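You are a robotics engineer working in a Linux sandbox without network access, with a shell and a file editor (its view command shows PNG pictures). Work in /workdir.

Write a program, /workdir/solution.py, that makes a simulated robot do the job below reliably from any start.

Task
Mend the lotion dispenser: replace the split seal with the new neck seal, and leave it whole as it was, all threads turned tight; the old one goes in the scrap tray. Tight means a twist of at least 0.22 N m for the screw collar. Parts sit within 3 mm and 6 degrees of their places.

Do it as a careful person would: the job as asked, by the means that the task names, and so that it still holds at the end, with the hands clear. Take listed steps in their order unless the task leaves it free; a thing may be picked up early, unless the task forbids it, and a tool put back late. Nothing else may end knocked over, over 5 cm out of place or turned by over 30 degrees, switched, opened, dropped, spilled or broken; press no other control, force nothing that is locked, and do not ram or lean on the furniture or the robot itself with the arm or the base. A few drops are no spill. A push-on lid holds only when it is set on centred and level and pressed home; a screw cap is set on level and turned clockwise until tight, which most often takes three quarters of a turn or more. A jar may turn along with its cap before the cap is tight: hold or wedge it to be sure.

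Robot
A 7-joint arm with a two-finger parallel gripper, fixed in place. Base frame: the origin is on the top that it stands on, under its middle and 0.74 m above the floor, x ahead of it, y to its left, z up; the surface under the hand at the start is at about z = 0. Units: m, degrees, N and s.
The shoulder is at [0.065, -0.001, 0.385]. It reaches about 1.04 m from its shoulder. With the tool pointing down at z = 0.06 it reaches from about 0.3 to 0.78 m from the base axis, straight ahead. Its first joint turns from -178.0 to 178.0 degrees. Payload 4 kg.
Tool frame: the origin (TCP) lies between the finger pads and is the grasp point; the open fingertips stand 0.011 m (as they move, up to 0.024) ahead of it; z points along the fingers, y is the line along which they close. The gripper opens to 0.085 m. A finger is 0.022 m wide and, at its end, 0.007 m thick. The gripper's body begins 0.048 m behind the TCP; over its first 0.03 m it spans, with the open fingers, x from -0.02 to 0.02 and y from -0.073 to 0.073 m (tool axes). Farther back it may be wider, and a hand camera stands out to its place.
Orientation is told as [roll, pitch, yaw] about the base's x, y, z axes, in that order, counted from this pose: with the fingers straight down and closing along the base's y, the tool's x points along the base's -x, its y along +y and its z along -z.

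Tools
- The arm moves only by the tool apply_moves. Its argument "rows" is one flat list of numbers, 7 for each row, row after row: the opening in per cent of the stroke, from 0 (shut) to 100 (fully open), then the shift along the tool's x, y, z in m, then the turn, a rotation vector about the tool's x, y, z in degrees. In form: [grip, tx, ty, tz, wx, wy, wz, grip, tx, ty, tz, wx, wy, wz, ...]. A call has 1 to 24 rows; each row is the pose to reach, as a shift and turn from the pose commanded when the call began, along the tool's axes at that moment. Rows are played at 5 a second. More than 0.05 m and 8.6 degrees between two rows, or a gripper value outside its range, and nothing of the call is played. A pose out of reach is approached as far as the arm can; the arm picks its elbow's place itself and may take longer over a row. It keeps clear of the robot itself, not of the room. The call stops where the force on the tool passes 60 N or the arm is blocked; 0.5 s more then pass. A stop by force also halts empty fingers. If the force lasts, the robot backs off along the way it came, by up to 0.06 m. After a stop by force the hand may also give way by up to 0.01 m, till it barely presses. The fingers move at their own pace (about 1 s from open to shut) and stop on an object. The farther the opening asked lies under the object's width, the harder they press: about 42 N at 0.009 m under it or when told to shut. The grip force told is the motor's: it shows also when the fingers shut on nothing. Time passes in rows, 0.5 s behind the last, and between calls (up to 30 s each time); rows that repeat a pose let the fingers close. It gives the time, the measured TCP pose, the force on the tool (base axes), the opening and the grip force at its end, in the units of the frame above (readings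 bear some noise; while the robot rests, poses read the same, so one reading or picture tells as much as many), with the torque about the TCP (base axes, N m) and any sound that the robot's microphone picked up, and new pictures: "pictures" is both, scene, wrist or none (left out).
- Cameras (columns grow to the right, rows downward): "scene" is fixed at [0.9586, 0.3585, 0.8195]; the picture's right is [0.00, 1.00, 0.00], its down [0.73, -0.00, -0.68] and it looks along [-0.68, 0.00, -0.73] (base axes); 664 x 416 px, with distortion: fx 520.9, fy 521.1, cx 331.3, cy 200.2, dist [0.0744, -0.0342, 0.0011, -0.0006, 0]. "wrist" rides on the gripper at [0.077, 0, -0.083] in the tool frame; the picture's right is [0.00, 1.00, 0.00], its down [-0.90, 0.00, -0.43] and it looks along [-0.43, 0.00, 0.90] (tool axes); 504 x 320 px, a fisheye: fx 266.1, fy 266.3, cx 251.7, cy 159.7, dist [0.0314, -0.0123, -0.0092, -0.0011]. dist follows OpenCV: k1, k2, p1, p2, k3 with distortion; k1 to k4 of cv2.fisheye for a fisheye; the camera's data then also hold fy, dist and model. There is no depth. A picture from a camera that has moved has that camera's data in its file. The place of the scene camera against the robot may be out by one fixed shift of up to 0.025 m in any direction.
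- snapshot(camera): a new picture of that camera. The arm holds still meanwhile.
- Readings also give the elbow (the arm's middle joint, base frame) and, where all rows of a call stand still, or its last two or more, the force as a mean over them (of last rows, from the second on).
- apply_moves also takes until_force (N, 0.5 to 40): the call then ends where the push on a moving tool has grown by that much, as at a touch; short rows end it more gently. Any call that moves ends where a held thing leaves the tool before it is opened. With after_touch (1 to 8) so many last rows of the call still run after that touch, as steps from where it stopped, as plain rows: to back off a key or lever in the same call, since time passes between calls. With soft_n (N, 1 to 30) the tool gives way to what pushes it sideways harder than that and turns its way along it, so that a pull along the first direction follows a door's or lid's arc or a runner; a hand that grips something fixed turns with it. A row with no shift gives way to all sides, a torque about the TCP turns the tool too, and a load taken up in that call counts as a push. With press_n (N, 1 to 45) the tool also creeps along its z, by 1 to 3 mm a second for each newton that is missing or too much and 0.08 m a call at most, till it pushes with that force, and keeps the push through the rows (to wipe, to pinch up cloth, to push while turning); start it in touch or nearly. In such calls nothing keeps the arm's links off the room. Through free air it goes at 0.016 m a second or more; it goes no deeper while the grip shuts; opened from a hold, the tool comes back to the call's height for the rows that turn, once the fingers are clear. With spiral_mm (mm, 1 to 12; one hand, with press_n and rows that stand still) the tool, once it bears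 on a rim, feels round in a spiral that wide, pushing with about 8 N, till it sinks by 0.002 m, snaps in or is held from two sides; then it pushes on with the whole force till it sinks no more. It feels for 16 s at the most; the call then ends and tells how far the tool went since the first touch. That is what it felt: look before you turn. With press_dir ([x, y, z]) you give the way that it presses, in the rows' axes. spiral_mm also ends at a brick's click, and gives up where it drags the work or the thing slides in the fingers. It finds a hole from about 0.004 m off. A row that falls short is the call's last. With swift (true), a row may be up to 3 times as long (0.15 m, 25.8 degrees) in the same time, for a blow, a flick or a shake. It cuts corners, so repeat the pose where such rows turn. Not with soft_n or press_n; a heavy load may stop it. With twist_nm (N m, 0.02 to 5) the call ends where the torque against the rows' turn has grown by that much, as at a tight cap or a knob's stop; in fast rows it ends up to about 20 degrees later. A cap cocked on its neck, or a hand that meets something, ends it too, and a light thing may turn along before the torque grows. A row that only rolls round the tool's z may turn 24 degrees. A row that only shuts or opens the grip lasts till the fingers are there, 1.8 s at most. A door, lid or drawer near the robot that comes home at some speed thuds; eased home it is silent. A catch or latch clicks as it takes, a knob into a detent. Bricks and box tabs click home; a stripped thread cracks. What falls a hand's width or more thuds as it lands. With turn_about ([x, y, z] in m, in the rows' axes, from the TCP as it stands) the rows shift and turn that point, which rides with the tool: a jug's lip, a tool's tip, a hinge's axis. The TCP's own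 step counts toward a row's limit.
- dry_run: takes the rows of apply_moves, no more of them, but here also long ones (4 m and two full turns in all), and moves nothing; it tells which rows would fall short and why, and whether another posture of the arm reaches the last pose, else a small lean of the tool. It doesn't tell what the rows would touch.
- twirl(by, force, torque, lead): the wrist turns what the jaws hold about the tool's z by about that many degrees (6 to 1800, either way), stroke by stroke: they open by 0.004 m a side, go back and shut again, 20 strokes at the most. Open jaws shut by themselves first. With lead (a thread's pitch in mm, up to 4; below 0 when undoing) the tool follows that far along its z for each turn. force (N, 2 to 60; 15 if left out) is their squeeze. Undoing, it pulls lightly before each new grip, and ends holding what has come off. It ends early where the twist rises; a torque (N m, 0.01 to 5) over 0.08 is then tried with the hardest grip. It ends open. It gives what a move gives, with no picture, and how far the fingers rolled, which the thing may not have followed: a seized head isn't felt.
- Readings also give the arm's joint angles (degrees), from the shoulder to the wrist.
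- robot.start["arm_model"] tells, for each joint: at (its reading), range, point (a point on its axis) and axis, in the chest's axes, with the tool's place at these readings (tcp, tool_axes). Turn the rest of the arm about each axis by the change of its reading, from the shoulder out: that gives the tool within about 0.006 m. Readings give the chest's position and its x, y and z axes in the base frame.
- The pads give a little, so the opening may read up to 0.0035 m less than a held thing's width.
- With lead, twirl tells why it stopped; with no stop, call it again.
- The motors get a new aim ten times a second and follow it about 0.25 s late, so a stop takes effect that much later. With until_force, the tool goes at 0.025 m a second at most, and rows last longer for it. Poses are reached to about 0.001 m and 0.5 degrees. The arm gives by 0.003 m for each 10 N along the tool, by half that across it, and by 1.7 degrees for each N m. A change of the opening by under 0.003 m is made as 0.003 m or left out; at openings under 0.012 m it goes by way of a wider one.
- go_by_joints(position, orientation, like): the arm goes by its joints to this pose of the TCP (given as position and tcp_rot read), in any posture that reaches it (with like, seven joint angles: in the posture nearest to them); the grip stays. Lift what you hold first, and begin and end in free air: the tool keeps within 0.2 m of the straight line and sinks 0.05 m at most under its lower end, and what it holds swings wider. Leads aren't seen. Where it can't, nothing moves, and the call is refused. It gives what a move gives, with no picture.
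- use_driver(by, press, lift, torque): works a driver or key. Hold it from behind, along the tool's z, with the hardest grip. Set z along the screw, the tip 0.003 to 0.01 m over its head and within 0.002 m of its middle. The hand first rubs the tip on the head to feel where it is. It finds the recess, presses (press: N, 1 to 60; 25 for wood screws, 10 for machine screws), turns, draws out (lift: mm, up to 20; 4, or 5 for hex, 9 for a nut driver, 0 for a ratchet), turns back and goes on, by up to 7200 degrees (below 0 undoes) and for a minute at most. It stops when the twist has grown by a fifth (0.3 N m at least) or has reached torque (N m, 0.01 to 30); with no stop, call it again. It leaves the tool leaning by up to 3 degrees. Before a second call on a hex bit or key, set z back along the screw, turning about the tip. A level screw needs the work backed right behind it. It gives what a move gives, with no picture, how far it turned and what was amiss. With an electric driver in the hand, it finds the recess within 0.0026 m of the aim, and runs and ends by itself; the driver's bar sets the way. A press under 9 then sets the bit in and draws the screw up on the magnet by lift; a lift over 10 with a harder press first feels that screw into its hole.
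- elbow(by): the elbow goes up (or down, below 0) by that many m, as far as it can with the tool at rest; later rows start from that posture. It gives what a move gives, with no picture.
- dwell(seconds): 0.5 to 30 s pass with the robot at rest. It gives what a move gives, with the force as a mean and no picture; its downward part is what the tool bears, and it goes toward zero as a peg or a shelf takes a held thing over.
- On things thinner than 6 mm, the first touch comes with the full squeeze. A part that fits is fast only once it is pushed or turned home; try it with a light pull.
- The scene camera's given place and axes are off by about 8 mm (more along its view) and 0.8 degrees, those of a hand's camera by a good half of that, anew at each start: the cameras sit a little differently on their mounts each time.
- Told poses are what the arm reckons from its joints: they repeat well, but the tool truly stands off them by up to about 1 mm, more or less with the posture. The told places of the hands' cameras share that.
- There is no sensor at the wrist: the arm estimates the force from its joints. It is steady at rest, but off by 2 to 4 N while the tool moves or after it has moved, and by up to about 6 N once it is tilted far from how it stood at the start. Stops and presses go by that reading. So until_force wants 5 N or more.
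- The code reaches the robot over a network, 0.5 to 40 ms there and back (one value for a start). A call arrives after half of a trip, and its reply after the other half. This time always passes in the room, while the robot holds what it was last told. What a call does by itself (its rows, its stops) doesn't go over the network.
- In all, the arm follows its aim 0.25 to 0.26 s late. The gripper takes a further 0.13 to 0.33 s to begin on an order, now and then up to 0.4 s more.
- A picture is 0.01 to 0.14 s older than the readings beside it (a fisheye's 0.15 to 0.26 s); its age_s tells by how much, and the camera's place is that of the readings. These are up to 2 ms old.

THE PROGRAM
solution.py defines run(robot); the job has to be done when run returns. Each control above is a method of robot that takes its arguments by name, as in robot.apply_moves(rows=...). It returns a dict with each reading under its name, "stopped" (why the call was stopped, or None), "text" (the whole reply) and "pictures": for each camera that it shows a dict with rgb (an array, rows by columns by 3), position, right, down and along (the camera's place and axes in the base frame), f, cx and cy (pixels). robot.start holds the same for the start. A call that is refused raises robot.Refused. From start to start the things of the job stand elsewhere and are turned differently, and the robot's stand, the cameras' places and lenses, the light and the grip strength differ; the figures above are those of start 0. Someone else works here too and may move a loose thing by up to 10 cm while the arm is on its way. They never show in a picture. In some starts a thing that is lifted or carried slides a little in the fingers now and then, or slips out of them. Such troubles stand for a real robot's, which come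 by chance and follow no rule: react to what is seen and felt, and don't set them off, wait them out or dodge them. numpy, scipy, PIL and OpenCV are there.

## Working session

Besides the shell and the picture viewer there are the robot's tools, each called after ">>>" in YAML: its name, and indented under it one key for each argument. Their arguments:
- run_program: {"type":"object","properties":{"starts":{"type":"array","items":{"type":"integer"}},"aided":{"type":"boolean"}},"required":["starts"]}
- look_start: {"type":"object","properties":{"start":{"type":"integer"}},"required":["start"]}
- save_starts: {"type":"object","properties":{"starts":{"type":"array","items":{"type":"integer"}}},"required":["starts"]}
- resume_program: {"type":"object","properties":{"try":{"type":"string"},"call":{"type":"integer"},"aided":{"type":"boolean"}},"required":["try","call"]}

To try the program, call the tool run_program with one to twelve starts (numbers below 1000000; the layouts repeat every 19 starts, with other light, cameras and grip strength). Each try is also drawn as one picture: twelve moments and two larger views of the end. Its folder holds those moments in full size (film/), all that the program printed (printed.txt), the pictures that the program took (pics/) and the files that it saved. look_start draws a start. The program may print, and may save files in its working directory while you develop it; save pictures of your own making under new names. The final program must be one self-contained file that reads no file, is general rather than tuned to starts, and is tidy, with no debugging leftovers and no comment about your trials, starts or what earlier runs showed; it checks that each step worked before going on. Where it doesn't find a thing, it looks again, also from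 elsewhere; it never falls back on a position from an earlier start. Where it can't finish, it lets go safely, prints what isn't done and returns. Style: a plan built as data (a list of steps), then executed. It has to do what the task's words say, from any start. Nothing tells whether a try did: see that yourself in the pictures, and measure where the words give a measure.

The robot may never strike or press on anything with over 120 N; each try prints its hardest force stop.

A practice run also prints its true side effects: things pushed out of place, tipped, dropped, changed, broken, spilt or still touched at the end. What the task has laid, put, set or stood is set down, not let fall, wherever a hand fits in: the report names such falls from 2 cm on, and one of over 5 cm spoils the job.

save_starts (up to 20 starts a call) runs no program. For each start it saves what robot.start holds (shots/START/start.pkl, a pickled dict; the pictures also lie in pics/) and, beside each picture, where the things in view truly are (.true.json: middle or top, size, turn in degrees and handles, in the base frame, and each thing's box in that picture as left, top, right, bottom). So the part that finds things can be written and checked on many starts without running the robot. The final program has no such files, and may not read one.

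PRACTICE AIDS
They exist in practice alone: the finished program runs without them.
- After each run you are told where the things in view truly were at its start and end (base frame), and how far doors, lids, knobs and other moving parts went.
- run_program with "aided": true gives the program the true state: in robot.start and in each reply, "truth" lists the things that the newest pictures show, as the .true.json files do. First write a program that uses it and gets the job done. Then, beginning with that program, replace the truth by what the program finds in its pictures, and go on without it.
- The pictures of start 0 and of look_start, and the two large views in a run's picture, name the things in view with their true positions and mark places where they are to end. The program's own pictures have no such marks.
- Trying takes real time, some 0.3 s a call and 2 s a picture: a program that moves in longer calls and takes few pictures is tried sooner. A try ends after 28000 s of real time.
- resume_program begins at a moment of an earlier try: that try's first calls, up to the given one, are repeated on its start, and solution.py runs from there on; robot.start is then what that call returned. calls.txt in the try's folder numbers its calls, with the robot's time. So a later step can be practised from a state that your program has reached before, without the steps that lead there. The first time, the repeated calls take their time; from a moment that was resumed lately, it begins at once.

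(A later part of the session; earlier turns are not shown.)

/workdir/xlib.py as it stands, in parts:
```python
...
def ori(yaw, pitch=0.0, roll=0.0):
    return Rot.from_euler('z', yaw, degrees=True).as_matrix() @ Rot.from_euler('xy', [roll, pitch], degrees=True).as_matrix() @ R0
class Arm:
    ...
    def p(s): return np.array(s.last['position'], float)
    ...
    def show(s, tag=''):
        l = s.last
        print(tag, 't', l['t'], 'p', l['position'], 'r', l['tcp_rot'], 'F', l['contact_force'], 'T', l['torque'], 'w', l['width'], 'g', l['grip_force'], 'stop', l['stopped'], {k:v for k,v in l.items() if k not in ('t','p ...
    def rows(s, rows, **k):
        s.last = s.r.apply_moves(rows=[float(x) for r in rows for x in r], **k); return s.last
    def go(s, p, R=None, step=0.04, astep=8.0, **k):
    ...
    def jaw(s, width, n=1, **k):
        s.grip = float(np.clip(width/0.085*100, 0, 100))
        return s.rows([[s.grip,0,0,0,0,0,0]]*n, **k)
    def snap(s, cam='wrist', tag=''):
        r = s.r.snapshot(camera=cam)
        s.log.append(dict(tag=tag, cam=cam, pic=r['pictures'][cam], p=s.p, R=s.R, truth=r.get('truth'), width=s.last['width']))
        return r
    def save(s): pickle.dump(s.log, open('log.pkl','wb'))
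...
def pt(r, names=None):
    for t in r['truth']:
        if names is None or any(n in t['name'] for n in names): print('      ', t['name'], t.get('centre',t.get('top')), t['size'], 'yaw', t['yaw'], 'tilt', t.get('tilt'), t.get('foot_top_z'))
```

>>> resume_program:
  try: "runs/007_start4"
  call: 117
  aided: true

```text
start 4: the program ran to its end; ended at 157 s after 27 calls; force stops 0; side effects: none; picture: runs/008_start4/film.png
truly, at the start (base frame, m): neck seal middle [0.511, -0.112, 0.008], turned 65.0 degrees; lotion pump middle [0.45, 0.11, 0.12], turned 0.0 degrees; screw collar middle [0.45, 0.11, 0.135], turned 0.0 degrees; pump head middle [0.47, 0.11, 0.189], turned 0.0 degrees; scrap top [0.715, 0.196, 0.004], turned 30.0 degrees; bulk lotion bottle middle [0.45, 0.11, 0.069], turned 0.0 degrees
truly, at the end (base frame, m): neck seal middle [0.511, -0.112, 0.008], turned 65.0 degrees; lotion pump middle [0.291, 0.109, 0.079], turned -1.0 degrees; screw collar middle [0.361, -0.03, 0.014], turned 0.0 degrees; pump head middle [0.47, -0.03, 0.011], turned 0.0 degrees; split seal middle [0.45, 0.11, 0.135], turned 1.0 degrees; scrap top [0.715, 0.196, 0.004], turned 30.0 degrees; bulk lotion bottle middle [0.45, 0.11, 0.069], turned 1.0 degrees; scrap tray middle [0.715, 0.196, 0.011], turned 30.0 degrees; dispenser leaflet middle [0.673, 0.423, 0.133], turned -3.0 degrees
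grip t 138.5 p [0.4499, 0.11, 0.1745] r [0.2, -0.2, -179.7] F [-0.5, 0.1, 0.3] T [-0.1, 0.05, -0.03] w 0.0219 g 39.4 stop None {'mean force': [-0.32, 0.28, 0.21]}
pull t 139.4 p [0.4498, 0.1107, 0.1777] r [0.1, -0.2, -179.7] F [1.5, 0.3, -1.8] T [-0.22, 0.23, -0.14] w 0.0219 g 40.0 stop None {}
pull t 140.3 p [0.4505, 0.1106, 0.181] r [0.1, -0.2, -179.7] F [0.6, 0.3, -3.4] T [-0.14, 0.09, -0.13] w 0.0219 g 39.8 stop None {}
pull t 141.2 p [0.45, 0.1102, 0.1835] r [0.1, -0.2, -179.7] F [1.5, -0.1, -2.0] T [-0.13, 0.27, -0.06] w 0.0219 g 39.9 stop None {}
pull t 142.1 p [0.4496, 0.1104, 0.1864] r [0.1, -0.2, -179.7] F [2.1, -0.7, -2.3] T [-0.04, 0.39, -0.03] w 0.0219 g 39.6 stop None {}
up t 144.2 p [0.4495, 0.1099, 0.3004] r [0.0, 0.1, 179.9] F [1.3, 0.6, -2.6] T [-0.23, 0.26, -0.03] w 0.0219 g 39.9 stop None {}
       neck seal [0.511, -0.112, 0.008] [0.045, 0.045, 0.016] yaw 65.0 tilt 0 [0.0, 0.016]
       lotion pump [0.45, 0.11, 0.245] [0.043, 0.043, 0.141] yaw 1.0 tilt 0 [0.175, 0.316]
       pump head [0.47, -0.03, 0.011] [0.065, 0.026, 0.022] yaw 0.0 tilt 0 [0.0, 0.022]
       split seal [0.45, 0.11, 0.135] [0.045, 0.045, 0.016] yaw 1.0 tilt 0 [0.127, 0.143]
[35.8, 8.2, 13.0, 132.2, -2.9, 39.6, -20.9]
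in t 150.3 p [0.299, 0.1107, 0.1771] r [0.1, -0.3, -179.7] F [0.8, 0.4, -2.5] T [-0.21, 0.2, -0.17] w 0.0219 g 40.4 stop stopped in row 14: the force on the tool changed by as much as was asked; the commanded pose now lies on the row's line, as far along as the tool got {'stopped in row 14': "the force on the tool changed by as much as was asked; the commanded pose now lies on the row's line, as far along as the tool got"}
       lotion pump [0.298, 0.111, 0.122] [0.043, 0.043, 0.141] yaw 1.0 tilt 2 [0.051, 0.193]
       pump head [0.47, -0.03, 0.011] [0.065, 0.026, 0.022] yaw 0.0 tilt 0 [0.0, 0.022]
       lotion pump [0.291, 0.109, 0.079] [0.043, 0.043, 0.141] yaw -1.0 tilt 0 [0.008, 0.149]
       pump head [0.47, -0.03, 0.011] [0.065, 0.026, 0.022] yaw 0.0 tilt 0 [0.0, 0.022]
       neck seal [0.511, -0.112, 0.008] [0.045, 0.045, 0.016] yaw 65.0 tilt 0 [0.0, 0.016]
       split seal [0.45, 0.11, 0.135] [0.045, 0.045, 0.016] yaw 1.0 tilt 0 [0.127, 0.143]
```

```bash
cd /workdir; R=$(ls -d runs/* | tail -1); tail -1 $R/calls.txt; python3 mont.py $R 3 1.0
```

```text
144 156.8 s snapshot
```

View /workdir/v/m.png

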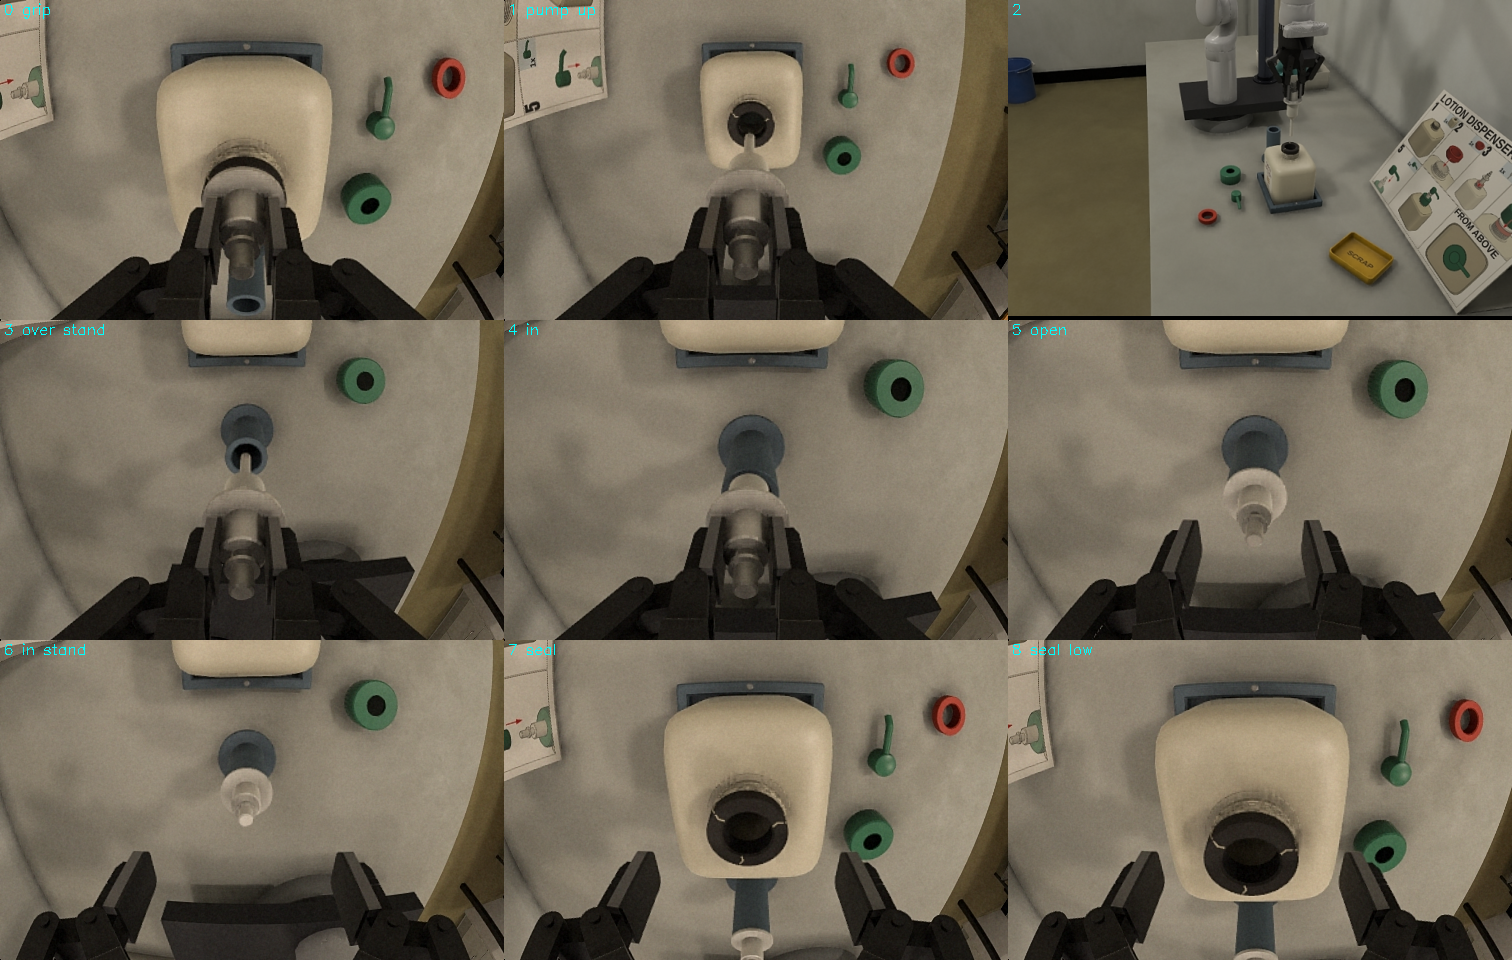

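```bash
cd /workdir; cat > x8.py <<'EOF'
def run(robot):
    a = Arm(robot)
    c = np.array([0.45,0.11]); yaw = 0
    u = np.array([np.cos(np.radians(yaw)), np.sin(np.radians(yaw)), 0]); v=np.array([-u[1],u[0],0])
    Y = yaw-180
    P = lambda z, du=0, dv=0: np.array([c[0],c[1],z])+du*u+dv*v
    a.jaw(0.056); a.go(P(0.1565), ori(Y)); a.show('at')
    for w in (0.046,0.043,0.040,0.036): a.jaw(w,2); a.show('grip'); 
    a.snap(tag='grip')
    for i in range(5): a.rows([[a.grip,0,0,-0.002,0,0,0]]*2); a.show('pull')
    a.go(P(0.20), ori(Y), step=0.015); a.show('up'); pt(a.snap(tag='seal up'),['seal'])
    T=np.array([0.715,0.196,0])
    a.go(T+[0,0,0.2], ori(Y+30)); a.snap(tag='over tray'); a.go(T+[0,0,0.05], ori(Y+30)); 
    a.go(T+[0,0,0.02], ori(Y+30), step=0.004, until_force=6); a.show('down'); a.jaw(0.055); pt(a.snap(tag='tray'),['split','tray'])
    a.go(T+[0,0,0.22], ori(Y+30)); a.go(P(0.22), ori(Y)); a.go(P(0.18), ori(Y)); a.snap(tag='neck'); a.go(P(0.22), ori(Y));
    S=np.array([0.511,-0.112,0])
    a.go(S+[0,0,0.22], ori(Y)); a.jaw(0.06); a.go(S+[0,0,0.06], ori(Y)); a.snap(tag='new');  a.go(S+[0,0,0.0295], ori(Y)); a.go(S+[0,0,0.0295], ori(Y)); a.snap(tag='new low')
    for w in (0.046,0.043,0.040): a.jaw(w,2); a.show('grip'); 
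    a.go(S+[0,0,0.22], ori(Y)); pt(a.snap(tag='new held'),['neck']); a.go(P(0.22), ori(Y)); a.go(P(0.168), ori(Y)); a.go(P(0.168), ori(Y)); a.snap(tag='over neck')
    for i in range(9): a.rows([[a.grip,0,0,0.002,0,0,0]]*2); a.show('push')
    pt(a.snap(tag='pushed'),['neck'])
    a.jaw(0.06); a.go(P(0.18), ori(Y)); pt(a.snap(tag='in'),['neck'])
    a.save()
EOF
cat xlib.py x8.py > solution.py
```

```text
(no output)
```

>>> resume_program:
  try: "runs/008_start4"
  call: 144
  aided: true

```text
start 4: the program ran to its end; ended at 206 s after 54 calls; force stops 0; side effects: none; picture: runs/009_start4/film.png
truly, at the start (base frame, m): neck seal middle [0.511, -0.112, 0.008], turned 65.0 degrees; lotion pump middle [0.45, 0.11, 0.12], turned 0.0 degrees; screw collar middle [0.45, 0.11, 0.135], turned 0.0 degrees; pump head middle [0.47, 0.11, 0.189], turned 0.0 degrees; scrap top [0.715, 0.196, 0.004], turned 30.0 degrees; bulk lotion bottle middle [0.45, 0.11, 0.069], turned 0.0 degrees
truly, at the end (base frame, m): neck seal middle [0.45, 0.11, 0.135], turned 64.0 degrees; lotion pump middle [0.291, 0.109, 0.079], turned -1.0 degrees; screw collar middle [0.361, -0.03, 0.014], turned 0.0 degrees; pump head middle [0.47, -0.03, 0.011], turned 0.0 degrees; split seal middle [0.715, 0.196, 0.012], turned 31.0 degrees; scrap top [0.715, 0.196, 0.004], turned 31.0 degrees; bulk lotion bottle middle [0.45, 0.11, 0.069], turned 1.0 degrees; scrap tray middle [0.715, 0.196, 0.011], turned 31.0 degrees; dispenser leaflet middle [0.673, 0.423, 0.133], turned -3.0 degrees
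 the row's line, as far along as the tool got {'stopped in row 6': "the force on the tool changed by as much as was asked; the commanded pose now lies on the row's line, as far along as the tool got"}
       split seal [0.715, 0.196, 0.012] [0.045, 0.045, 0.016] yaw 31.0 tilt 0 [0.004, 0.02]
       scrap tray [0.715, 0.196, 0.011] [0.11, 0.09, 0.022] yaw 31.0 tilt 0 [0.0, 0.022]
grip t 187.5 p [0.5108, -0.1117, 0.0297] r [-0.1, 0.0, 179.9] F [0.4, 0.3, -1.2] T [-0.19, 0.04, 0.0] w 0.0465 g 0.0 stop None {'mean force': [0.39, 0.23, -1.04]}
grip t 188.9 p [0.5108, -0.1117, 0.0302] r [0.0, 0.0, 179.9] F [0.3, 0.6, -0.1] T [-0.18, 0.08, -0.01] w 0.042 g 2.3 stop None {'mean force': [0.33, 0.33, -0.44]}
grip t 190.2 p [0.5108, -0.1117, 0.0302] r [0.0, 0.0, 179.9] F [0.2, 0.5, -0.8] T [-0.18, 0.04, -0.01] w 0.0411 g 2.8 stop None {'mean force': [0.32, 0.43, -0.45]}
       neck seal [0.511, -0.111, 0.198] [0.045, 0.045, 0.016] yaw 65.0 tilt 0 [0.19, 0.206]
push t 196.1 p [0.4497, 0.11, 0.1661] r [-0.2, -0.2, 179.9] F [1.1, 0.7, -0.2] T [-0.1, 0.09, 0.04] w 0.0411 g 3.6 stop None {}
push t 197.0 p [0.4497, 0.1101, 0.1638] r [-0.3, -0.2, 179.9] F [1.5, -0.7, -0.7] T [0.03, 0.26, 0.02] w 0.0411 g 3.8 stop None {}
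push t 197.9 p [0.4498, 0.1098, 0.1616] r [-0.2, -0.2, 179.9] F [1.5, -0.7, -1.1] T [0.03, 0.35, 0.0] w 0.0408 g 3.3 stop None {}
push t 198.8 p [0.4496, 0.1102, 0.16] r [-0.3, -0.2, 179.9] F [-0.4, 1.5, -1.5] T [-0.25, 0.16, -0.03] w 0.0411 g 3.6 stop None {}
push t 199.7 p [0.4494, 0.1101, 0.1593] r [-0.3, -0.2, 179.9] F [-0.2, 0.4, 1.8] T [-0.16, 0.22, 0.02] w 0.0411 g 3.3 stop None {}
push t 200.8 p [0.4503, 0.1098, 0.1564] r [-0.2, -0.1, 179.9] F [0.4, -1.1, -0.4] T [-0.04, 0.09, 0.08] w 0.0408 g 3.4 stop stopped in row 2: the held thing left the tool; the commanded pose is now the measured one {'stopped in row 2': 'the held thing left the tool; the commanded pose is now the measured one'}
push t 201.7 p [0.4504, 0.11, 0.1554] r [-0.1, -0.1, 179.8] F [-0.2, -0.6, 2.5] T [-0.17, 0.09, 0.08] w 0.0411 g 3.8 stop None {}
push t 202.6 p [0.4504, 0.1101, 0.1553] r [0.0, -0.1, 179.8] F [-1.6, -0.5, 6.7] T [-0.24, 0.12, 0.06] w 0.0411 g 3.7 stop None {}
push t 203.5 p [0.4504, 0.1102, 0.1552] r [0.1, -0.1, 179.7] F [-2.8, -0.4, 10.7] T [-0.33, 0.14, 0.01] w 0.0411 g 4.8 stop None {}
       neck seal [0.45, 0.11, 0.135] [0.045, 0.045, 0.016] yaw 64.0 tilt 0 [0.127, 0.143]
       neck seal [0.45, 0.11, 0.135] [0.045, 0.045, 0.016] yaw 64.0 tilt 0 [0.127, 0.143]
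```

```bash
cd /workdir; R=$(ls -d runs/* | tail -1); tail -1 $R/calls.txt; head -16 $R/printed.txt | cut -c1-150; python3 mont.py $R 4 1.0 all 90,0,410,320
```

```text
198 205.9 s snapshot
at t 158.8 p [0.45, 0.1103, 0.1564] r [0.0, 0.1, 180.0] F [-0.4, -0.6, -1.4] T [-0.03, 0.0, -0.07] w 0.0564 g 0.0 stop None {}
grip t 159.9 p [0.45, 0.1103, 0.1563] r [0.0, 0.1, 180.0] F [-0.5, -0.9, -1.5] T [0.0, -0.01, -0.06] w 0.0465 g 0.0 stop None {'mean force': [-0.45, -
grip t 160.8 p [0.4499, 0.1103, 0.1566] r [-0.1, 0.1, 180.0] F [-0.5, -1.0, 0.0] T [0.04, -0.03, -0.07] w 0.0435 g 1.3 stop None {'mean force': [-0.5,
grip t 162.1 p [0.4498, 0.1103, 0.1569] r [0.0, 0.1, 180.0] F [-1.0, -1.2, 0.7] T [0.04, -0.19, -0.08] w 0.0408 g 4.0 stop None {'mean force': [-0.76,
grip t 163.4 p [0.4497, 0.1104, 0.1571] r [-0.1, 0.1, 180.0] F [-0.5, -0.7, -0.7] T [0.03, -0.1, -0.09] w 0.0381 g 7.1 stop None {'mean force': [-0.58
pull t 164.3 p [0.4504, 0.1099, 0.1584] r [0.0, 0.1, 180.0] F [-1.2, -0.6, -1.7] T [-0.07, -0.18, -0.05] w 0.0381 g 7.5 stop None {}
pull t 165.2 p [0.4501, 0.1098, 0.1606] r [0.0, 0.1, 180.0] F [-0.2, 0.7, -2.3] T [-0.31, -0.07, -0.13] w 0.0381 g 7.0 stop None {}
pull t 166.1 p [0.4502, 0.1099, 0.1628] r [0.0, 0.1, 180.0] F [-0.7, 1.2, -2.0] T [-0.33, -0.04, -0.12] w 0.0381 g 7.5 stop None {}
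pull t 167.0 p [0.4503, 0.1098, 0.1648] r [0.0, 0.1, 180.0] F [0.4, 1.0, -1.6] T [-0.23, -0.02, -0.15] w 0.0381 g 7.8 stop None {}
pull t 167.9 p [0.4503, 0.11, 0.1667] r [0.0, 0.1, 180.0] F [1.4, -0.2, 0.2] T [-0.09, 0.13, -0.22] w 0.0381 g 6.8 stop None {}
up t 169.0 p [0.4501, 0.1103, 0.1997] r [0.0, 0.1, 180.0] F [0.4, -1.1, -1.1] T [0.11, 0.01, -0.07] w 0.0381 g 7.2 stop None {}
       neck seal [0.511, -0.112, 0.008] [0.045, 0.045, 0.016] yaw 65.0 tilt 0 [0.0, 0.016]
       split seal [0.45, 0.11, 0.178] [0.045, 0.045, 0.016] yaw 1.0 tilt 0 [0.17, 0.186]
down t 174.3 p [0.7152, 0.1961, 0.0342] r [-0.1, -0.1, -149.9] F [0.1, 0.8, -0.9] T [-0.19, -0.03, -0.06] w 0.0381 g 7.5 stop stopped in row 6: the fo
       split seal [0.715, 0.196, 0.012] [0.045, 0.045, 0.016] yaw 31.0 tilt 0 [0.004, 0.02]
       scrap tray [0.715, 0.196, 0.011] [0.11, 0.09, 0.022] yaw 31.0 tilt 0 [0.0, 0.022]
```

View /workdir/v/m.png

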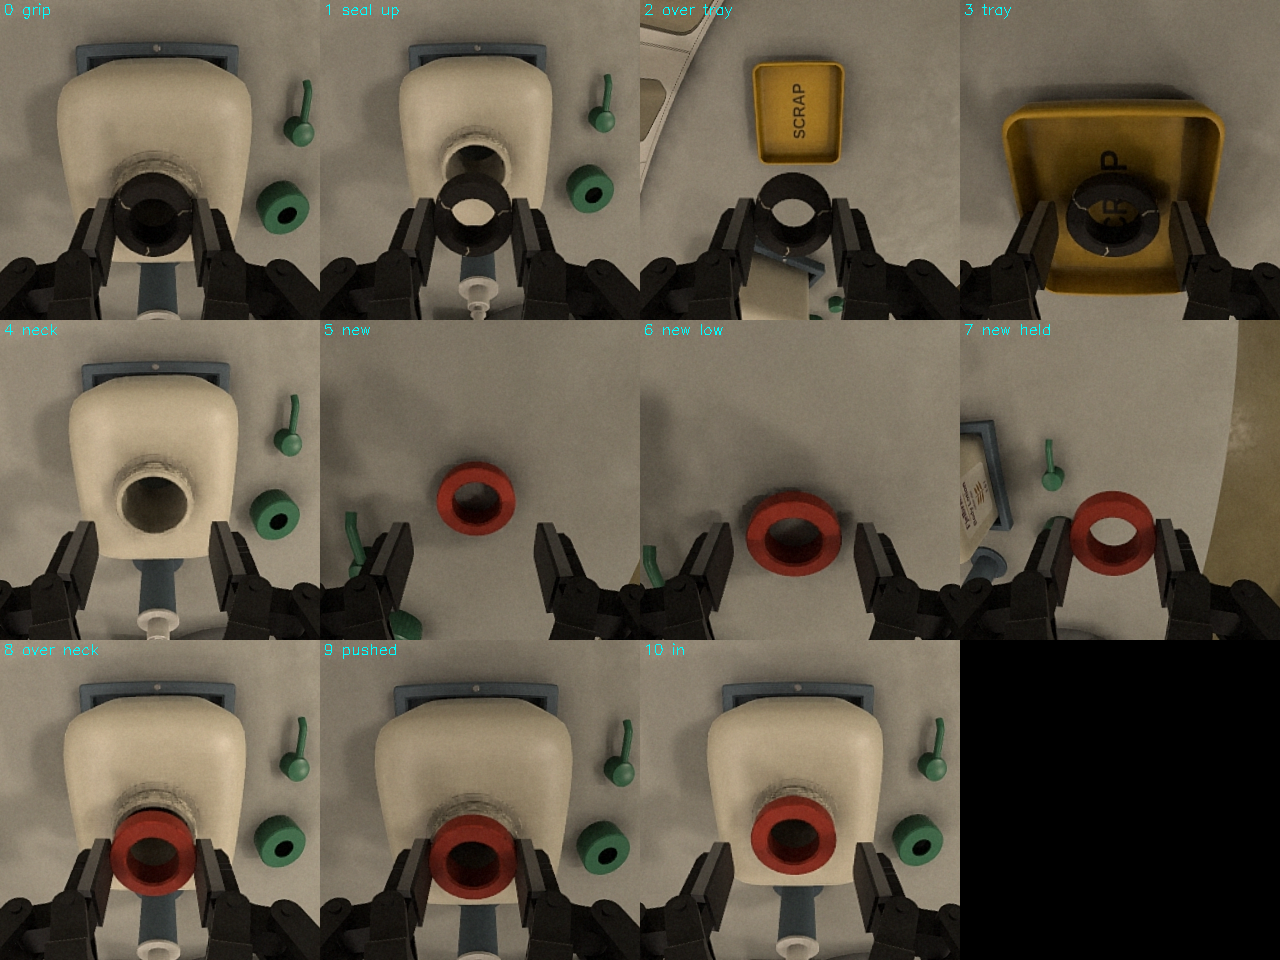

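```bash
cd /workdir; cat > x9.py <<'EOF'
def run(robot):
    a = Arm(robot); a.grip=60
    c = np.array([0.45,0.11]); yaw = 0
    u = np.array([np.cos(np.radians(yaw)), np.sin(np.radians(yaw)), 0]); v=np.array([-u[1],u[0],0])
    Y = yaw-180
    P = lambda z, du=0, dv=0: np.array([c[0],c[1],z])+du*u+dv*v
    a.go(P(0.22), ori(Y)); a.go(P(0.22,-0.159,-0.001), ori(Y)); a.go(P(0.133,-0.159,-0.001), ori(Y)); a.go(P(0.133,-0.159,-0.001), ori(Y)); a.jaw(0,2); a.show('grip')
    a.go(P(0.27,-0.159,-0.001), ori(Y), step=0.02); a.go(P(0.30), ori(Y)); a.go(P(0.225), ori(Y), step=0.02); a.go(P(0.225), ori(Y)); pt(a.snap(tag='pump in'),['pump'])
    a.go(P(0.16), ori(Y), step=0.005, until_force=6); a.show('in')
    for i in range(3): a.rows([[a.grip,0,0,0.0015,0,0,0]]*2); a.show('push')
    a.jaw(0.05); pt(a.snap(tag='pump in'),['lotion pump','neck'])
    a.go(P(0.24), ori(Y)); a.jaw(0.075); a.go(P(0.24,-0.089,-0.14), ori(Y)); a.go(P(0.03,-0.089,-0.14), ori(Y)); a.go(P(0.03,-0.089,-0.14), ori(Y)); a.jaw(0,2)
    a.go(P(0.24,-0.089,-0.14), ori(Y)); a.go(P(0.24), ori(Y)); a.go(P(0.20), ori(Y)); a.go(P(0.20), ori(Y)); a.snap(tag='collar over')
    a.go(P(0.15), ori(Y), step=0.004, until_force=6); a.show('on'); pt(a.snap(tag='collar on'),['collar'])
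    a.jaw(0.068); pt(a.snap(tag='collar let go'),['collar'])
    a.save()
EOF
cat xlib.py x9.py > solution.py
```

```text
(no output)
```

>>> resume_program:
  try: "runs/009_start4"
  call: 198
  aided: true

```text
start 4: the program ran to its end; ended at 243 s after 31 calls; force stops 0; side effects: none; picture: runs/010_start4/film.png
truly, at the start (base frame, m): neck seal middle [0.511, -0.112, 0.008], turned 65.0 degrees; lotion pump middle [0.45, 0.11, 0.12], turned 0.0 degrees; screw collar middle [0.45, 0.11, 0.135], turned 0.0 degrees; pump head middle [0.47, 0.11, 0.189], turned 0.0 degrees; scrap top [0.715, 0.196, 0.004], turned 30.0 degrees; bulk lotion bottle middle [0.45, 0.11, 0.069], turned 0.0 degrees
truly, at the end (base frame, m): lotion pump middle [0.45, 0.11, 0.12], turned 0.0 degrees; screw collar middle [0.45, 0.11, 0.141], turned 0.0 degrees; pump head middle [0.47, -0.03, 0.011], turned 0.0 degrees; split seal middle [0.715, 0.196, 0.012], turned 31.0 degrees; scrap top [0.715, 0.196, 0.004], turned 31.0 degrees; bulk lotion bottle middle [0.45, 0.11, 0.069], turned 1.0 degrees; scrap tray middle [0.715, 0.196, 0.011], turned 31.0 degrees; dispenser leaflet middle [0.673, 0.423, 0.133], turned -3.0 degrees
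grip t 212.0 p [0.291, 0.1092, 0.1336] r [0.1, 0.0, -179.9] F [0.7, -0.1, -0.5] T [-0.02, 0.11, -0.01] w 0.0219 g 40.1 stop None {'mean force': [0.88, 0.3, -0.64]}
       lotion pump [0.45, 0.11, 0.17] [0.043, 0.043, 0.141] yaw -1.0 tilt 0 [0.099, 0.241]
       pump head [0.47, -0.03, 0.011] [0.065, 0.026, 0.022] yaw 0.0 tilt 0 [0.0, 0.022]
in t 220.4 p [0.449, 0.1099, 0.1745] r [0.0, -0.3, -179.9] F [0.1, 1.1, 1.9] T [-0.32, 0.19, 0.13] w 0.0219 g 39.9 stop stopped in row 13: the force on the tool changed by as much as was asked; the commanded pose now lies on the row's line, as far along as the tool got {'stopped in row 13': "the force on the tool changed by as much as was asked; the commanded pose now lies on the row's line, as far along as the tool got"}
push t 221.3 p [0.4494, 0.1101, 0.1745] r [0.1, -0.3, -179.9] F [0.1, -0.4, 4.2] T [-0.33, 0.21, 0.13] w 0.0219 g 39.4 stop None {}
push t 222.2 p [0.4495, 0.1101, 0.1745] r [0.1, -0.3, -179.9] F [-1.4, -1.1, 8.8] T [-0.32, 0.22, 0.14] w 0.0219 g 39.8 stop None {}
push t 223.1 p [0.4495, 0.1102, 0.1745] r [0.1, -0.3, -179.9] F [-2.0, -1.1, 11.0] T [-0.35, 0.24, 0.15] w 0.0219 g 40.2 stop None {}
       neck seal [0.449, 0.11, 0.135] [0.045, 0.045, 0.016] yaw 64.0 tilt 0 [0.127, 0.143]
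       lotion pump [0.449, 0.11, 0.12] [0.043, 0.043, 0.141] yaw -1.0 tilt 0 [0.049, 0.19]
on t 241.7 p [0.45, 0.1099, 0.1719] r [-0.1, 0.0, -179.8] F [2.2, 0.2, -1.1] T [-0.08, 0.23, -0.07] w 0.0561 g 39.1 stop stopped in row 9: the force on the tool changed by as much as was asked; the commanded pose now lies on the row's line, as far along as the tool got {'stopped in row 9': "the force on the tool changed by as much as was asked; the commanded pose now lies on the row's line, as far along as the tool got"}
       screw collar [0.45, 0.11, 0.156] [0.056, 0.056, 0.028] yaw 0.0 tilt 0 [0.141, 0.17]
       screw collar [0.45, 0.11, 0.141] [0.056, 0.056, 0.028] yaw 0.0 tilt 0 [0.127, 0.156]
```

```bash
cd /workdir; R=$(ls -d runs/* | tail -1); tail -1 $R/calls.txt; cat > x10.py <<'EOF'
def run(robot):
    a = Arm(robot); a.grip=80
    c = np.array([0.45,0.11]); yaw = 0
    u = np.array([np.cos(np.radians(yaw)), np.sin(np.radians(yaw)), 0]); v=np.array([-u[1],u[0],0])
    Y = yaw-180
    P = lambda z, du=0, dv=0: np.array([c[0],c[1],z])+du*u+dv*v
    z=0.157
    for k in range(6):
        if k: a.jaw(0.068); a.rows([[a.grip,0,0,0,0,0,-20*i] for i in range(1,10)])
        a.go(P(z), ori(Y+90)); a.jaw(0,2); a.rows([[0,0,0,0.001,0,0,0]]*2); a.show('grip')
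        for i in range(3):
            a.rows([[0,0,0,0.003*10*j/360,0,0,10*j] for j in range(1,7)], twist_nm=0.35); a.show('turn')
            if a.last['stopped']: break
        z=a.p[2]; pt(a.r.snapshot(camera='wrist'),['collar','bottle'])
        if a.last['stopped']: break
    a.rows([[0,0,0,0,0,0,0]]*4); a.show('hold')
    for i in range(5):
        a.rows([[0,0,0,0,0,0,2]]*4, pictures='wrist'); a.show('more'); pt(a.last,['collar','bottle'])
    a.jaw(0.068); a.show('open')
    a.save()
EOF
cat xlib.py x10.py > next.py
```

```text
229 243.1 s snapshot
```

```bash
cd /workdir; cp next.py solution.py
```

```text
(no output)
```

>>> resume_program:
  try: "runs/010_start4"
  call: 229
  aided: true

```text
start 4: the program ran to its end; ended at 315 s after 48 calls; force stops 0; side effects: none; picture: runs/011_start4/film.png
truly, at the start (base frame, m): neck seal middle [0.511, -0.112, 0.008], turned 65.0 degrees; lotion pump middle [0.45, 0.11, 0.12], turned 0.0 degrees; screw collar middle [0.45, 0.11, 0.135], turned 0.0 degrees; pump head middle [0.47, 0.11, 0.189], turned 0.0 degrees; scrap top [0.715, 0.196, 0.004], turned 30.0 degrees; bulk lotion bottle middle [0.45, 0.11, 0.069], turned 0.0 degrees
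truly, at the end (base frame, m): lotion pump middle [0.45, 0.11, 0.119], turned -4.0 degrees; screw collar middle [0.45, 0.11, 0.135], turned -50.0 degrees; pump head middle [0.47, -0.03, 0.011], turned 0.0 degrees; split seal middle [0.715, 0.196, 0.012], turned 31.0 degrees; scrap top [0.715, 0.196, 0.004], turned 31.0 degrees; bulk lotion bottle middle [0.45, 0.11, 0.069], turned -2.0 degrees; scrap tray middle [0.715, 0.196, 0.011], turned 31.0 degrees; dispenser leaflet middle [0.673, 0.423, 0.133], turned -3.0 degrees
61 g 38.6 stop stopped in row 6: the torque grew by the amount asked; the commanded pose is now the measured one {'stopped in row 6': 'the torque grew by the amount asked; the commanded pose is now the measured one'}
       screw collar [0.45, 0.11, 0.135] [0.056, 0.056, 0.028] yaw -45.0 tilt 0 [0.121, 0.149]
       bulk lotion bottle [0.45, 0.11, 0.069] [0.13, 0.11, 0.128] yaw 2.0 tilt 0 [0.005, 0.133]
hold t 306.5 p [0.45, 0.1102, 0.1504] r [-0.1, -0.1, -138.5] F [1.7, 1.3, -1.7] T [-0.43, 0.15, -0.2] w 0.0561 g 38.7 stop None {'mean force': [1.81, 1.36, -1.67]}
more t 307.8 p [0.45, 0.1102, 0.1504] r [-0.1, -0.1, -139.7] F [2.9, 0.9, -1.7] T [-0.29, 0.1, 0.06] w 0.0561 g 38.6 stop None {'mean force': [2.49, 0.26, -1.82]}
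       screw collar [0.45, 0.11, 0.135] [0.056, 0.056, 0.028] yaw -46.0 tilt 0 [0.121, 0.149]
       bulk lotion bottle [0.45, 0.11, 0.069] [0.13, 0.11, 0.128] yaw 1.0 tilt 0 [0.005, 0.133]
more t 309.1 p [0.45, 0.1101, 0.1504] r [-0.1, 0.0, -142.1] F [0.4, 0.3, -1.1] T [-0.31, 0.02, 0.15] w 0.0561 g 38.5 stop None {'mean force': [0.52, 0.62, -1.32]}
       screw collar [0.45, 0.11, 0.135] [0.056, 0.056, 0.028] yaw -48.0 tilt 0 [0.121, 0.149]
       bulk lotion bottle [0.45, 0.11, 0.069] [0.13, 0.11, 0.128] yaw -1.0 tilt 0 [0.005, 0.133]
more t 310.4 p [0.45, 0.1102, 0.1504] r [0.0, 0.0, -143.7] F [1.3, 0.2, -1.5] T [-0.14, 0.07, 0.29] w 0.0555 g 39.0 stop None {'mean force': [1.34, -0.15, -1.65]}
       screw collar [0.45, 0.11, 0.135] [0.056, 0.056, 0.028] yaw -50.0 tilt 0 [0.121, 0.149]
       bulk lotion bottle [0.45, 0.11, 0.069] [0.13, 0.11, 0.128] yaw -2.0 tilt 0 [0.005, 0.133]
more t 311.8 p [0.45, 0.1102, 0.1505] r [0.0, 0.0, -145.6] F [1.4, -0.3, 0.7] T [-0.13, 0.12, 0.36] w 0.0555 g 38.1 stop None {'mean force': [1.51, -0.33, 0.49]}
       screw collar [0.45, 0.11, 0.135] [0.056, 0.056, 0.028] yaw -50.0 tilt 0 [0.121, 0.149]
       bulk lotion bottle [0.45, 0.11, 0.069] [0.13, 0.11, 0.128] yaw -2.0 tilt 0 [0.005, 0.133]
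more t 313.1 p [0.45, 0.1102, 0.1506] r [-0.1, 0.1, -147.9] F [1.1, -1.2, -0.1] T [0.08, 0.16, 0.1] w 0.0555 g 38.2 stop None {'mean force': [1.2, -0.97, -0.17]}
       screw collar [0.45, 0.11, 0.135] [0.056, 0.056, 0.028] yaw -50.0 tilt 0 [0.121, 0.149]
       bulk lotion bottle [0.45, 0.11, 0.069] [0.13, 0.11, 0.128] yaw -2.0 tilt 0 [0.005, 0.133]
open t 314.9 p [0.45, 0.1102, 0.1505] r [-0.1, 0.0, -148.4] F [0.3, 0.1, -1.1] T [-0.1, 0.05, 0.03] w 0.0684 g 0.1 stop None {'mean force': [0.89, -0.57, -1.55]}
```

```bash
cd /workdir; R=$(ls -d runs/* | tail -1); tail -1 $R/calls.txt; head -24 $R/printed.txt | cut -c1-190 | sed 's/stop None//'
```

```text
277 314.9 s apply_moves
grip t 248.9 p [0.4496, 0.1103, 0.157] r [-0.3, -0.4, -90.0] F [-2.5, 1.0, 2.2] T [-0.15, 0.14, -0.16] w 0.0561 g 38.7  {}
turn t 251.0 p [0.4498, 0.11, 0.1565] r [-0.2, -0.2, -150.4] F [0.3, 0.8, 2.8] T [-0.11, 0.43, 0.03] w 0.0561 g 38.9  {}
turn t 252.7 p [0.4499, 0.1096, 0.1561] r [-0.1, -0.1, 149.4] F [-1.0, -3.2, 1.5] T [0.21, 0.14, -0.04] w 0.0561 g 38.9  {}
turn t 254.4 p [0.4496, 0.1096, 0.1556] r [-0.2, 0.2, 89.7] F [-0.9, -2.0, 2.9] T [-0.13, 0.1, -0.11] w 0.0561 g 38.6  {}
       screw collar [0.45, 0.11, 0.14] [0.056, 0.056, 0.028] yaw 179.0 tilt 0 [0.126, 0.154]
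       bulk lotion bottle [0.45, 0.11, 0.069] [0.13, 0.11, 0.128] yaw 1.0 tilt 0 [0.005, 0.133]
grip t 261.8 p [0.4498, 0.1101, 0.1555] r [0.0, -0.4, -90.4] F [2.9, -0.3, 0.8] T [-0.2, -0.1, -0.15] w 0.0561 g 38.9  {}
turn t 263.9 p [0.4501, 0.1099, 0.155] r [0.1, -0.4, -150.2] F [3.8, -2.5, -0.1] T [0.04, 0.23, -0.04] w 0.0561 g 39.0  {}
turn t 265.6 p [0.4501, 0.1096, 0.1544] r [0.0, 0.1, 149.9] F [2.8, -2.0, 2.4] T [0.0, 0.11, -0.03] w 0.0561 g 38.2  {}
turn t 267.3 p [0.4498, 0.1095, 0.1539] r [0.0, 0.1, 89.7] F [3.6, -2.7, 1.7] T [-0.13, 0.28, -0.11] w 0.0561 g 39.3  {}
       screw collar [0.45, 0.11, 0.138] [0.056, 0.056, 0.028] yaw -1.0 tilt 0 [0.124, 0.153]
       bulk lotion bottle [0.45, 0.11, 0.069] [0.13, 0.11, 0.128] yaw 1.0 tilt 0 [0.005, 0.133]
grip t 274.9 p [0.4495, 0.11, 0.154] r [0.0, -0.3, -90.0] F [0.2, -1.1, -0.1] T [0.04, 0.13, -0.12] w 0.0561 g 38.1  {}
turn t 277.0 p [0.4498, 0.1099, 0.1535] r [0.1, -0.3, -150.0] F [0.1, -1.3, 2.6] T [-0.07, -0.16, -0.11] w 0.0561 g 38.5  {}
turn t 278.7 p [0.4499, 0.1097, 0.1529] r [0.0, -0.2, 149.8] F [2.5, -3.2, 3.0] T [0.16, 0.07, -0.07] w 0.0561 g 38.0  {}
turn t 280.4 p [0.4496, 0.1096, 0.1524] r [0.0, 0.0, 89.5] F [1.0, -1.8, 3.0] T [0.03, 0.14, -0.03] w 0.0561 g 38.1  {}
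       screw collar [0.45, 0.11, 0.137] [0.056, 0.056, 0.028] yaw 179.0 tilt 0 [0.123, 0.151]
       bulk lotion bottle [0.45, 0.11, 0.069] [0.13, 0.11, 0.128] yaw 1.0 tilt 0 [0.005, 0.133]
grip t 288.7 p [0.4497, 0.11, 0.153] r [-0.1, 0.0, -90.0] F [-1.8, -0.4, 1.5] T [-0.11, -0.11, 0.0] w 0.0561 g 38.9  {}
turn t 290.4 p [0.45, 0.1099, 0.1524] r [-0.1, -0.1, -150.3] F [1.3, -2.1, 5.2] T [0.43, 0.51, -0.14] w 0.0561 g 39.1  {}
turn t 292.3 p [0.4499, 0.1097, 0.1517] r [0.0, -0.3, 149.4] F [-0.8, -1.3, 3.3] T [0.18, 0.02, -0.06] w 0.0561 g 39.0  {}
turn t 294.1 p [0.4496, 0.1096, 0.1512] r [0.0, 0.0, 89.6] F [-0.2, -1.7, 3.3] T [0.0, 0.14, 0.01] w 0.0561 g 38.9  {}
       screw collar [0.45, 0.11, 0.135] [0.056, 0.056, 0.028] yaw -2.0 tilt 0 [0.121, 0.15]
       bulk lotion bottle [0.45, 0.11, 0.069] [0.13, 0.11, 0.128] yaw 1.0 tilt 0 [0.005, 0.133]
```

```bash
cd /workdir; cat > x11.py <<'EOF'
def run(robot):
    a = Arm(robot); a.grip=80
    c = np.array([0.45,0.11]); yaw = 0
    u = np.array([np.cos(np.radians(yaw)), np.sin(np.radians(yaw)), 0]); v=np.array([-u[1],u[0],0])
    Y = yaw-180
    P = lambda z, du=0, dv=0: np.array([c[0],c[1],z])+du*u+dv*v
    a.go(P(0.157), ori(Y))
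    for k in range(2):
        a.last = robot.twirl(by=1000, force=25, torque=0.35, lead=3); a.show('twirl'); print(a.last['text'][-400:])
        pt(a.r.snapshot(camera='wrist'),['collar','bottle'])
    a.jaw(0.068); a.jaw(0,3); a.show('grip')
    def rel():
        t={x['name']:x for x in a.last['truth']}
        return t['screw collar']['yaw'], t['bulk lotion bottle']['yaw']
    for i in range(14):
        a.rows([[0,0,0,0,0,0,-1.5]]*3, pictures='wrist'); print('undo', a.last['tcp_rot'][2], a.last['torque'][2], a.last['width'], rel())
    for i in range(26):
        a.rows([[0,0,0,0,0,0,1.5]]*3, pictures='wrist'); print('do', a.last['tcp_rot'][2], a.last['torque'][2], a.last['width'], rel(), a.last.get('heard'))
    a.jaw(0.068); a.show('open')
EOF
cat xlib.py x11.py > solution.py
```

```text
(no output)
```

>>> resume_program:
  try: "runs/010_start4"
  call: 229
  aided: true

```text
start 4: the program ran to its end; ended at 378 s after 48 calls; force stops 0; side effects: none; picture: runs/012_start4/film.png
truly, at the start (base frame, m): neck seal middle [0.511, -0.112, 0.008], turned 65.0 degrees; lotion pump middle [0.45, 0.11, 0.12], turned 0.0 degrees; screw collar middle [0.45, 0.11, 0.135], turned 0.0 degrees; pump head middle [0.47, 0.11, 0.189], turned 0.0 degrees; scrap top [0.715, 0.196, 0.004], turned 30.0 degrees; bulk lotion bottle middle [0.45, 0.11, 0.069], turned 0.0 degrees
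truly, at the end (base frame, m): lotion pump middle [0.45, 0.11, 0.119], turned -7.0 degrees; screw collar middle [0.45, 0.11, 0.135], turned -58.0 degrees; pump head middle [0.47, -0.03, 0.011], turned 0.0 degrees; split seal middle [0.715, 0.196, 0.012], turned 31.0 degrees; scrap top [0.715, 0.196, 0.004], turned 31.0 degrees; bulk lotion bottle middle [0.45, 0.11, 0.069], turned -2.0 degrees; scrap tray middle [0.715, 0.196, 0.011], turned 31.0 degrees; dispenser leaflet middle [0.673, 0.423, 0.133], turned -3.0 degrees
'fingers rolled': 2.0, 'strokes': 2}
: [1.8, 0.1, -1.5]
mean force: [1.93, -0.15, -1.46]
torque: [-0.16, 0.35, -0.12]
width: 0.0693
grip_force: 0.1
joint angles: [31.2, 36.0, 22.1, 114.3, -23.1, 33.8, -57.4]
elbow: [0.2761, 0.1239, 0.7238]
chest position: [0.0002, -0.0001, 0.3849]
chest axes: [[1.0, 0.0, 0.0], [0.0, 1.0, 0.0], [0.0, 0.0, 1.0]]
fingers rolled: 2.0
strokes: 2
stopped: the twist at the wrist rose to the torque asked for
       screw collar [0.45, 0.11, 0.135] [0.056, 0.056, 0.028] yaw -53.0 tilt 0 [0.121, 0.149]
       bulk lotion bottle [0.45, 0.11, 0.069] [0.13, 0.11, 0.128] yaw -1.0 tilt 0 [0.005, 0.133]
grip t 331.1 p [0.4495, 0.1094, 0.1518] r [0.0, 0.2, 116.1] F [-2.8, -1.0, 4.2] T [0.03, -0.1, -0.05] w 0.0549 g 39.8 stop None {'mean force': [1.61, -0.21, -0.57]}
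undo 117.5 0.14 0.0549 (-51.0, 0.0)
undo 118.8 -0.13 0.0549 (-50.0, 1.0)
undo 119.9 -0.27 0.0549 (-49.0, 2.0)
undo 120.9 -0.66 0.0549 (-48.0, 2.0)
undo 122.9 -0.53 0.0549 (-46.0, 2.0)
undo 124.5 -0.32 0.0549 (-45.0, 2.0)
undo 125.9 -0.26 0.0549 (-43.0, 2.0)
undo 127.9 0.15 0.0549 (-41.0, 2.0)
undo 129.5 -0.15 0.0549 (-40.0, 2.0)
undo 131.2 -0.13 0.0549 (-38.0, 2.0)
undo 132.3 -0.21 0.0549 (-37.0, 2.0)
undo 134.0 -0.16 0.0549 (-35.0, 2.0)
undo 135.6 0.02 0.0549 (-34.0, 2.0)
undo 137.1 -0.09 0.0549 (-32.0, 2.0)
do 135.6 -0.03 0.0549 (-34.0, 2.0) None
do 134.1 0.08 0.0549 (-35.0, 2.0) None
do 132.5 0.05 0.0549 (-37.0, 2.0) None
do 131.1 0.04 0.0549 (-38.0, 2.0) None
do 129.6 0.14 0.0549 (-40.0, 2.0) None
do 128.2 0.16 0.0549 (-41.0, 2.0) None
do 126.9 0.17 0.0549 (-42.0, 2.0) None
do 125.2 0.01 0.0549 (-44.0, 0.0) None
do 123.7 -0.11 0.0549 (-45.0, -1.0) None
do 122.3 0.2 0.0549 (-47.0, -2.0) None
do 121.0 0.34 0.0549 (-48.0, -2.0) None
do 119.5 0.35 0.0549 (-49.0, -2.0) None
do 118.3 0.38 0.0549 (-51.0, -2.0) None
do 117.1 0.78 0.0549 (-52.0, -2.0) None
do 115.6 0.72 0.0549 (-53.0, -2.0) None
do 114.4 0.9 0.0549 (-54.0, -2.0) None
do 113.3 1.02 0.0552 (-54.0, -2.0) None
do 111.8 0.91 0.0552 (-55.0, -2.0) None
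do 110.6 1.21 0.0552 (-56.0, -2.0) None
do 108.5 0.83 0.0555 (-57.0, -2.0) None
do 106.8 0.54 0.0555 (-57.0, -2.0) None
do 105.5 0.65 0.0555 (-57.0, -2.0) None
do 103.8 0.64 0.0561 (-57.0, -2.0) None
do 102.2 0.44 0.0561 (-58.0, -2.0) None
do 100.6 0.5 0.0561 (-58.0, -2.0) None
do 98.9 0.54 0.0561 (-58.0, -2.0) None
open t 378.1 p [0.4497, 0.1095, 0.152] r [0.0, -0.1, 97.9] F [1.0, 0.1, -1.0] T [-0.1, 0.09, -0.05] w 0.0681 g 0.0 stop None {'mean force': [1.66, 0.05, -1.24]}
```

```bash
cd /workdir; R=$(ls -d runs/* | tail -1); head -32 $R/printed.txt | cut -c1-420 | sed 's/stop None//'
```

```text
twirl t 315.9 p [0.4499, 0.1095, 0.1517] r [0.0, 0.1, 121.6] F [-0.1, -1.1, -1.1] T [0.06, -0.03, -0.08] w 0.0699 g 0.1 stop the twist at the wrist rose to the torque asked for {'mean force': [-0.18, -0.93, -0.97], 'fingers rolled': 753.0, 'strokes': 7}
0.1, -1.1, -1.1]
mean force: [-0.18, -0.93, -0.97]
torque: [0.06, -0.03, -0.08]
width: 0.0699
grip_force: 0.1
joint angles: [30.2, 35.9, 20.6, 114.2, -21.6, 33.6, -53.4]
elbow: [0.278, 0.1201, 0.7239]
chest position: [0.0002, -0.0001, 0.3849]
chest axes: [[1.0, 0.0, 0.0], [0.0, 1.0, 0.0], [0.0, 0.0, 1.0]]
fingers rolled: 753.0
strokes: 7
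stopped: the twist at the wrist rose to the torque asked for
       screw collar [0.45, 0.11, 0.135] [0.056, 0.056, 0.028] yaw -49.0 tilt 0 [0.121, 0.149]
       bulk lotion bottle [0.45, 0.11, 0.069] [0.13, 0.11, 0.128] yaw -2.0 tilt 0 [0.005, 0.133]
twirl t 328.6 p [0.4496, 0.1095, 0.1518] r [0.0, 0.2, 116.1] F [1.8, 0.1, -1.5] T [-0.16, 0.35, -0.12] w 0.0693 g 0.1 stop the twist at the wrist rose to the torque asked for {'mean force': [1.93, -0.15, -1.46], 'fingers rolled': 2.0, 'strokes': 2}
: [1.8, 0.1, -1.5]
mean force: [1.93, -0.15, -1.46]
torque: [-0.16, 0.35, -0.12]
width: 0.0693
grip_force: 0.1
joint angles: [31.2, 36.0, 22.1, 114.3, -23.1, 33.8, -57.4]
elbow: [0.2761, 0.1239, 0.7238]
chest position: [0.0002, -0.0001, 0.3849]
chest axes: [[1.0, 0.0, 0.0], [0.0, 1.0, 0.0], [0.0, 0.0, 1.0]]
fingers rolled: 2.0
strokes: 2
stopped: the twist at the wrist rose to the torque asked for
       screw collar [0.45, 0.11, 0.135] [0.056, 0.056, 0.028] yaw -53.0 tilt 0 [0.121, 0.149]
       bulk lotion bottle [0.45, 0.11, 0.069] [0.13, 0.11, 0.128] yaw -1.0 tilt 0 [0.005, 0.133]
grip t 331.1 p [0.4495, 0.1094, 0.1518] r [0.0, 0.2, 116.1] F [-2.8, -1.0, 4.2] T [0.03, -0.1, -0.05] w 0.0549 g 39.8  {'mean force': [1.61, -0.21, -0.57]}
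undo 117.5 0.14 0.0549 (-51.0, 0.0)
```

```bash
cd /workdir; cat > x12.py <<'EOF'
def run(robot):
    a = Arm(robot); a.grip=80
    c = np.array([0.45,0.11]); yaw = 0
    u = np.array([np.cos(np.radians(yaw)), np.sin(np.radians(yaw)), 0]); v=np.array([-u[1],u[0],0])
    Y = yaw-180
    P = lambda z, du=0, dv=0: np.array([c[0],c[1],z])+du*u+dv*v
    a.go(P(0.24)); a.go(P(0.24,0,-0.14), ori(Y)); a.jaw(0.05); a.go(P(0.026,0,-0.14), ori(Y)); a.go(P(0.026,0,-0.14), ori(Y)); a.jaw(0,2); a.show('grip')
    a.go(P(0.24,0,-0.14), ori(Y)); a.go(P(0.24), ori(Y)); a.go(P(0.22), ori(Y)); a.go(P(0.22), ori(Y)); pt(a.snap(tag='over'),['pump'])
    for i in range(14):
        a.rows([[0,0,0,0.002,0,0,0]]*3, pictures='wrist'); a.show('push'); 
        if a.last['contact_force'][2]>26: break
    pt(a.last,['pump'])
    for i in range(5):
        a.rows([[0,0,0,-0.002,0,0,0]]*3, pictures='wrist'); a.show('pull'); 
        if a.last['contact_force'][2]<-4.5: break
    a.jaw(0.06); a.go(P(0.25)); pt(a.snap(tag='done'),['pump'])
    a.save()
EOF
cat xlib.py x12.py > solution.py
```

```text
(no output)
```

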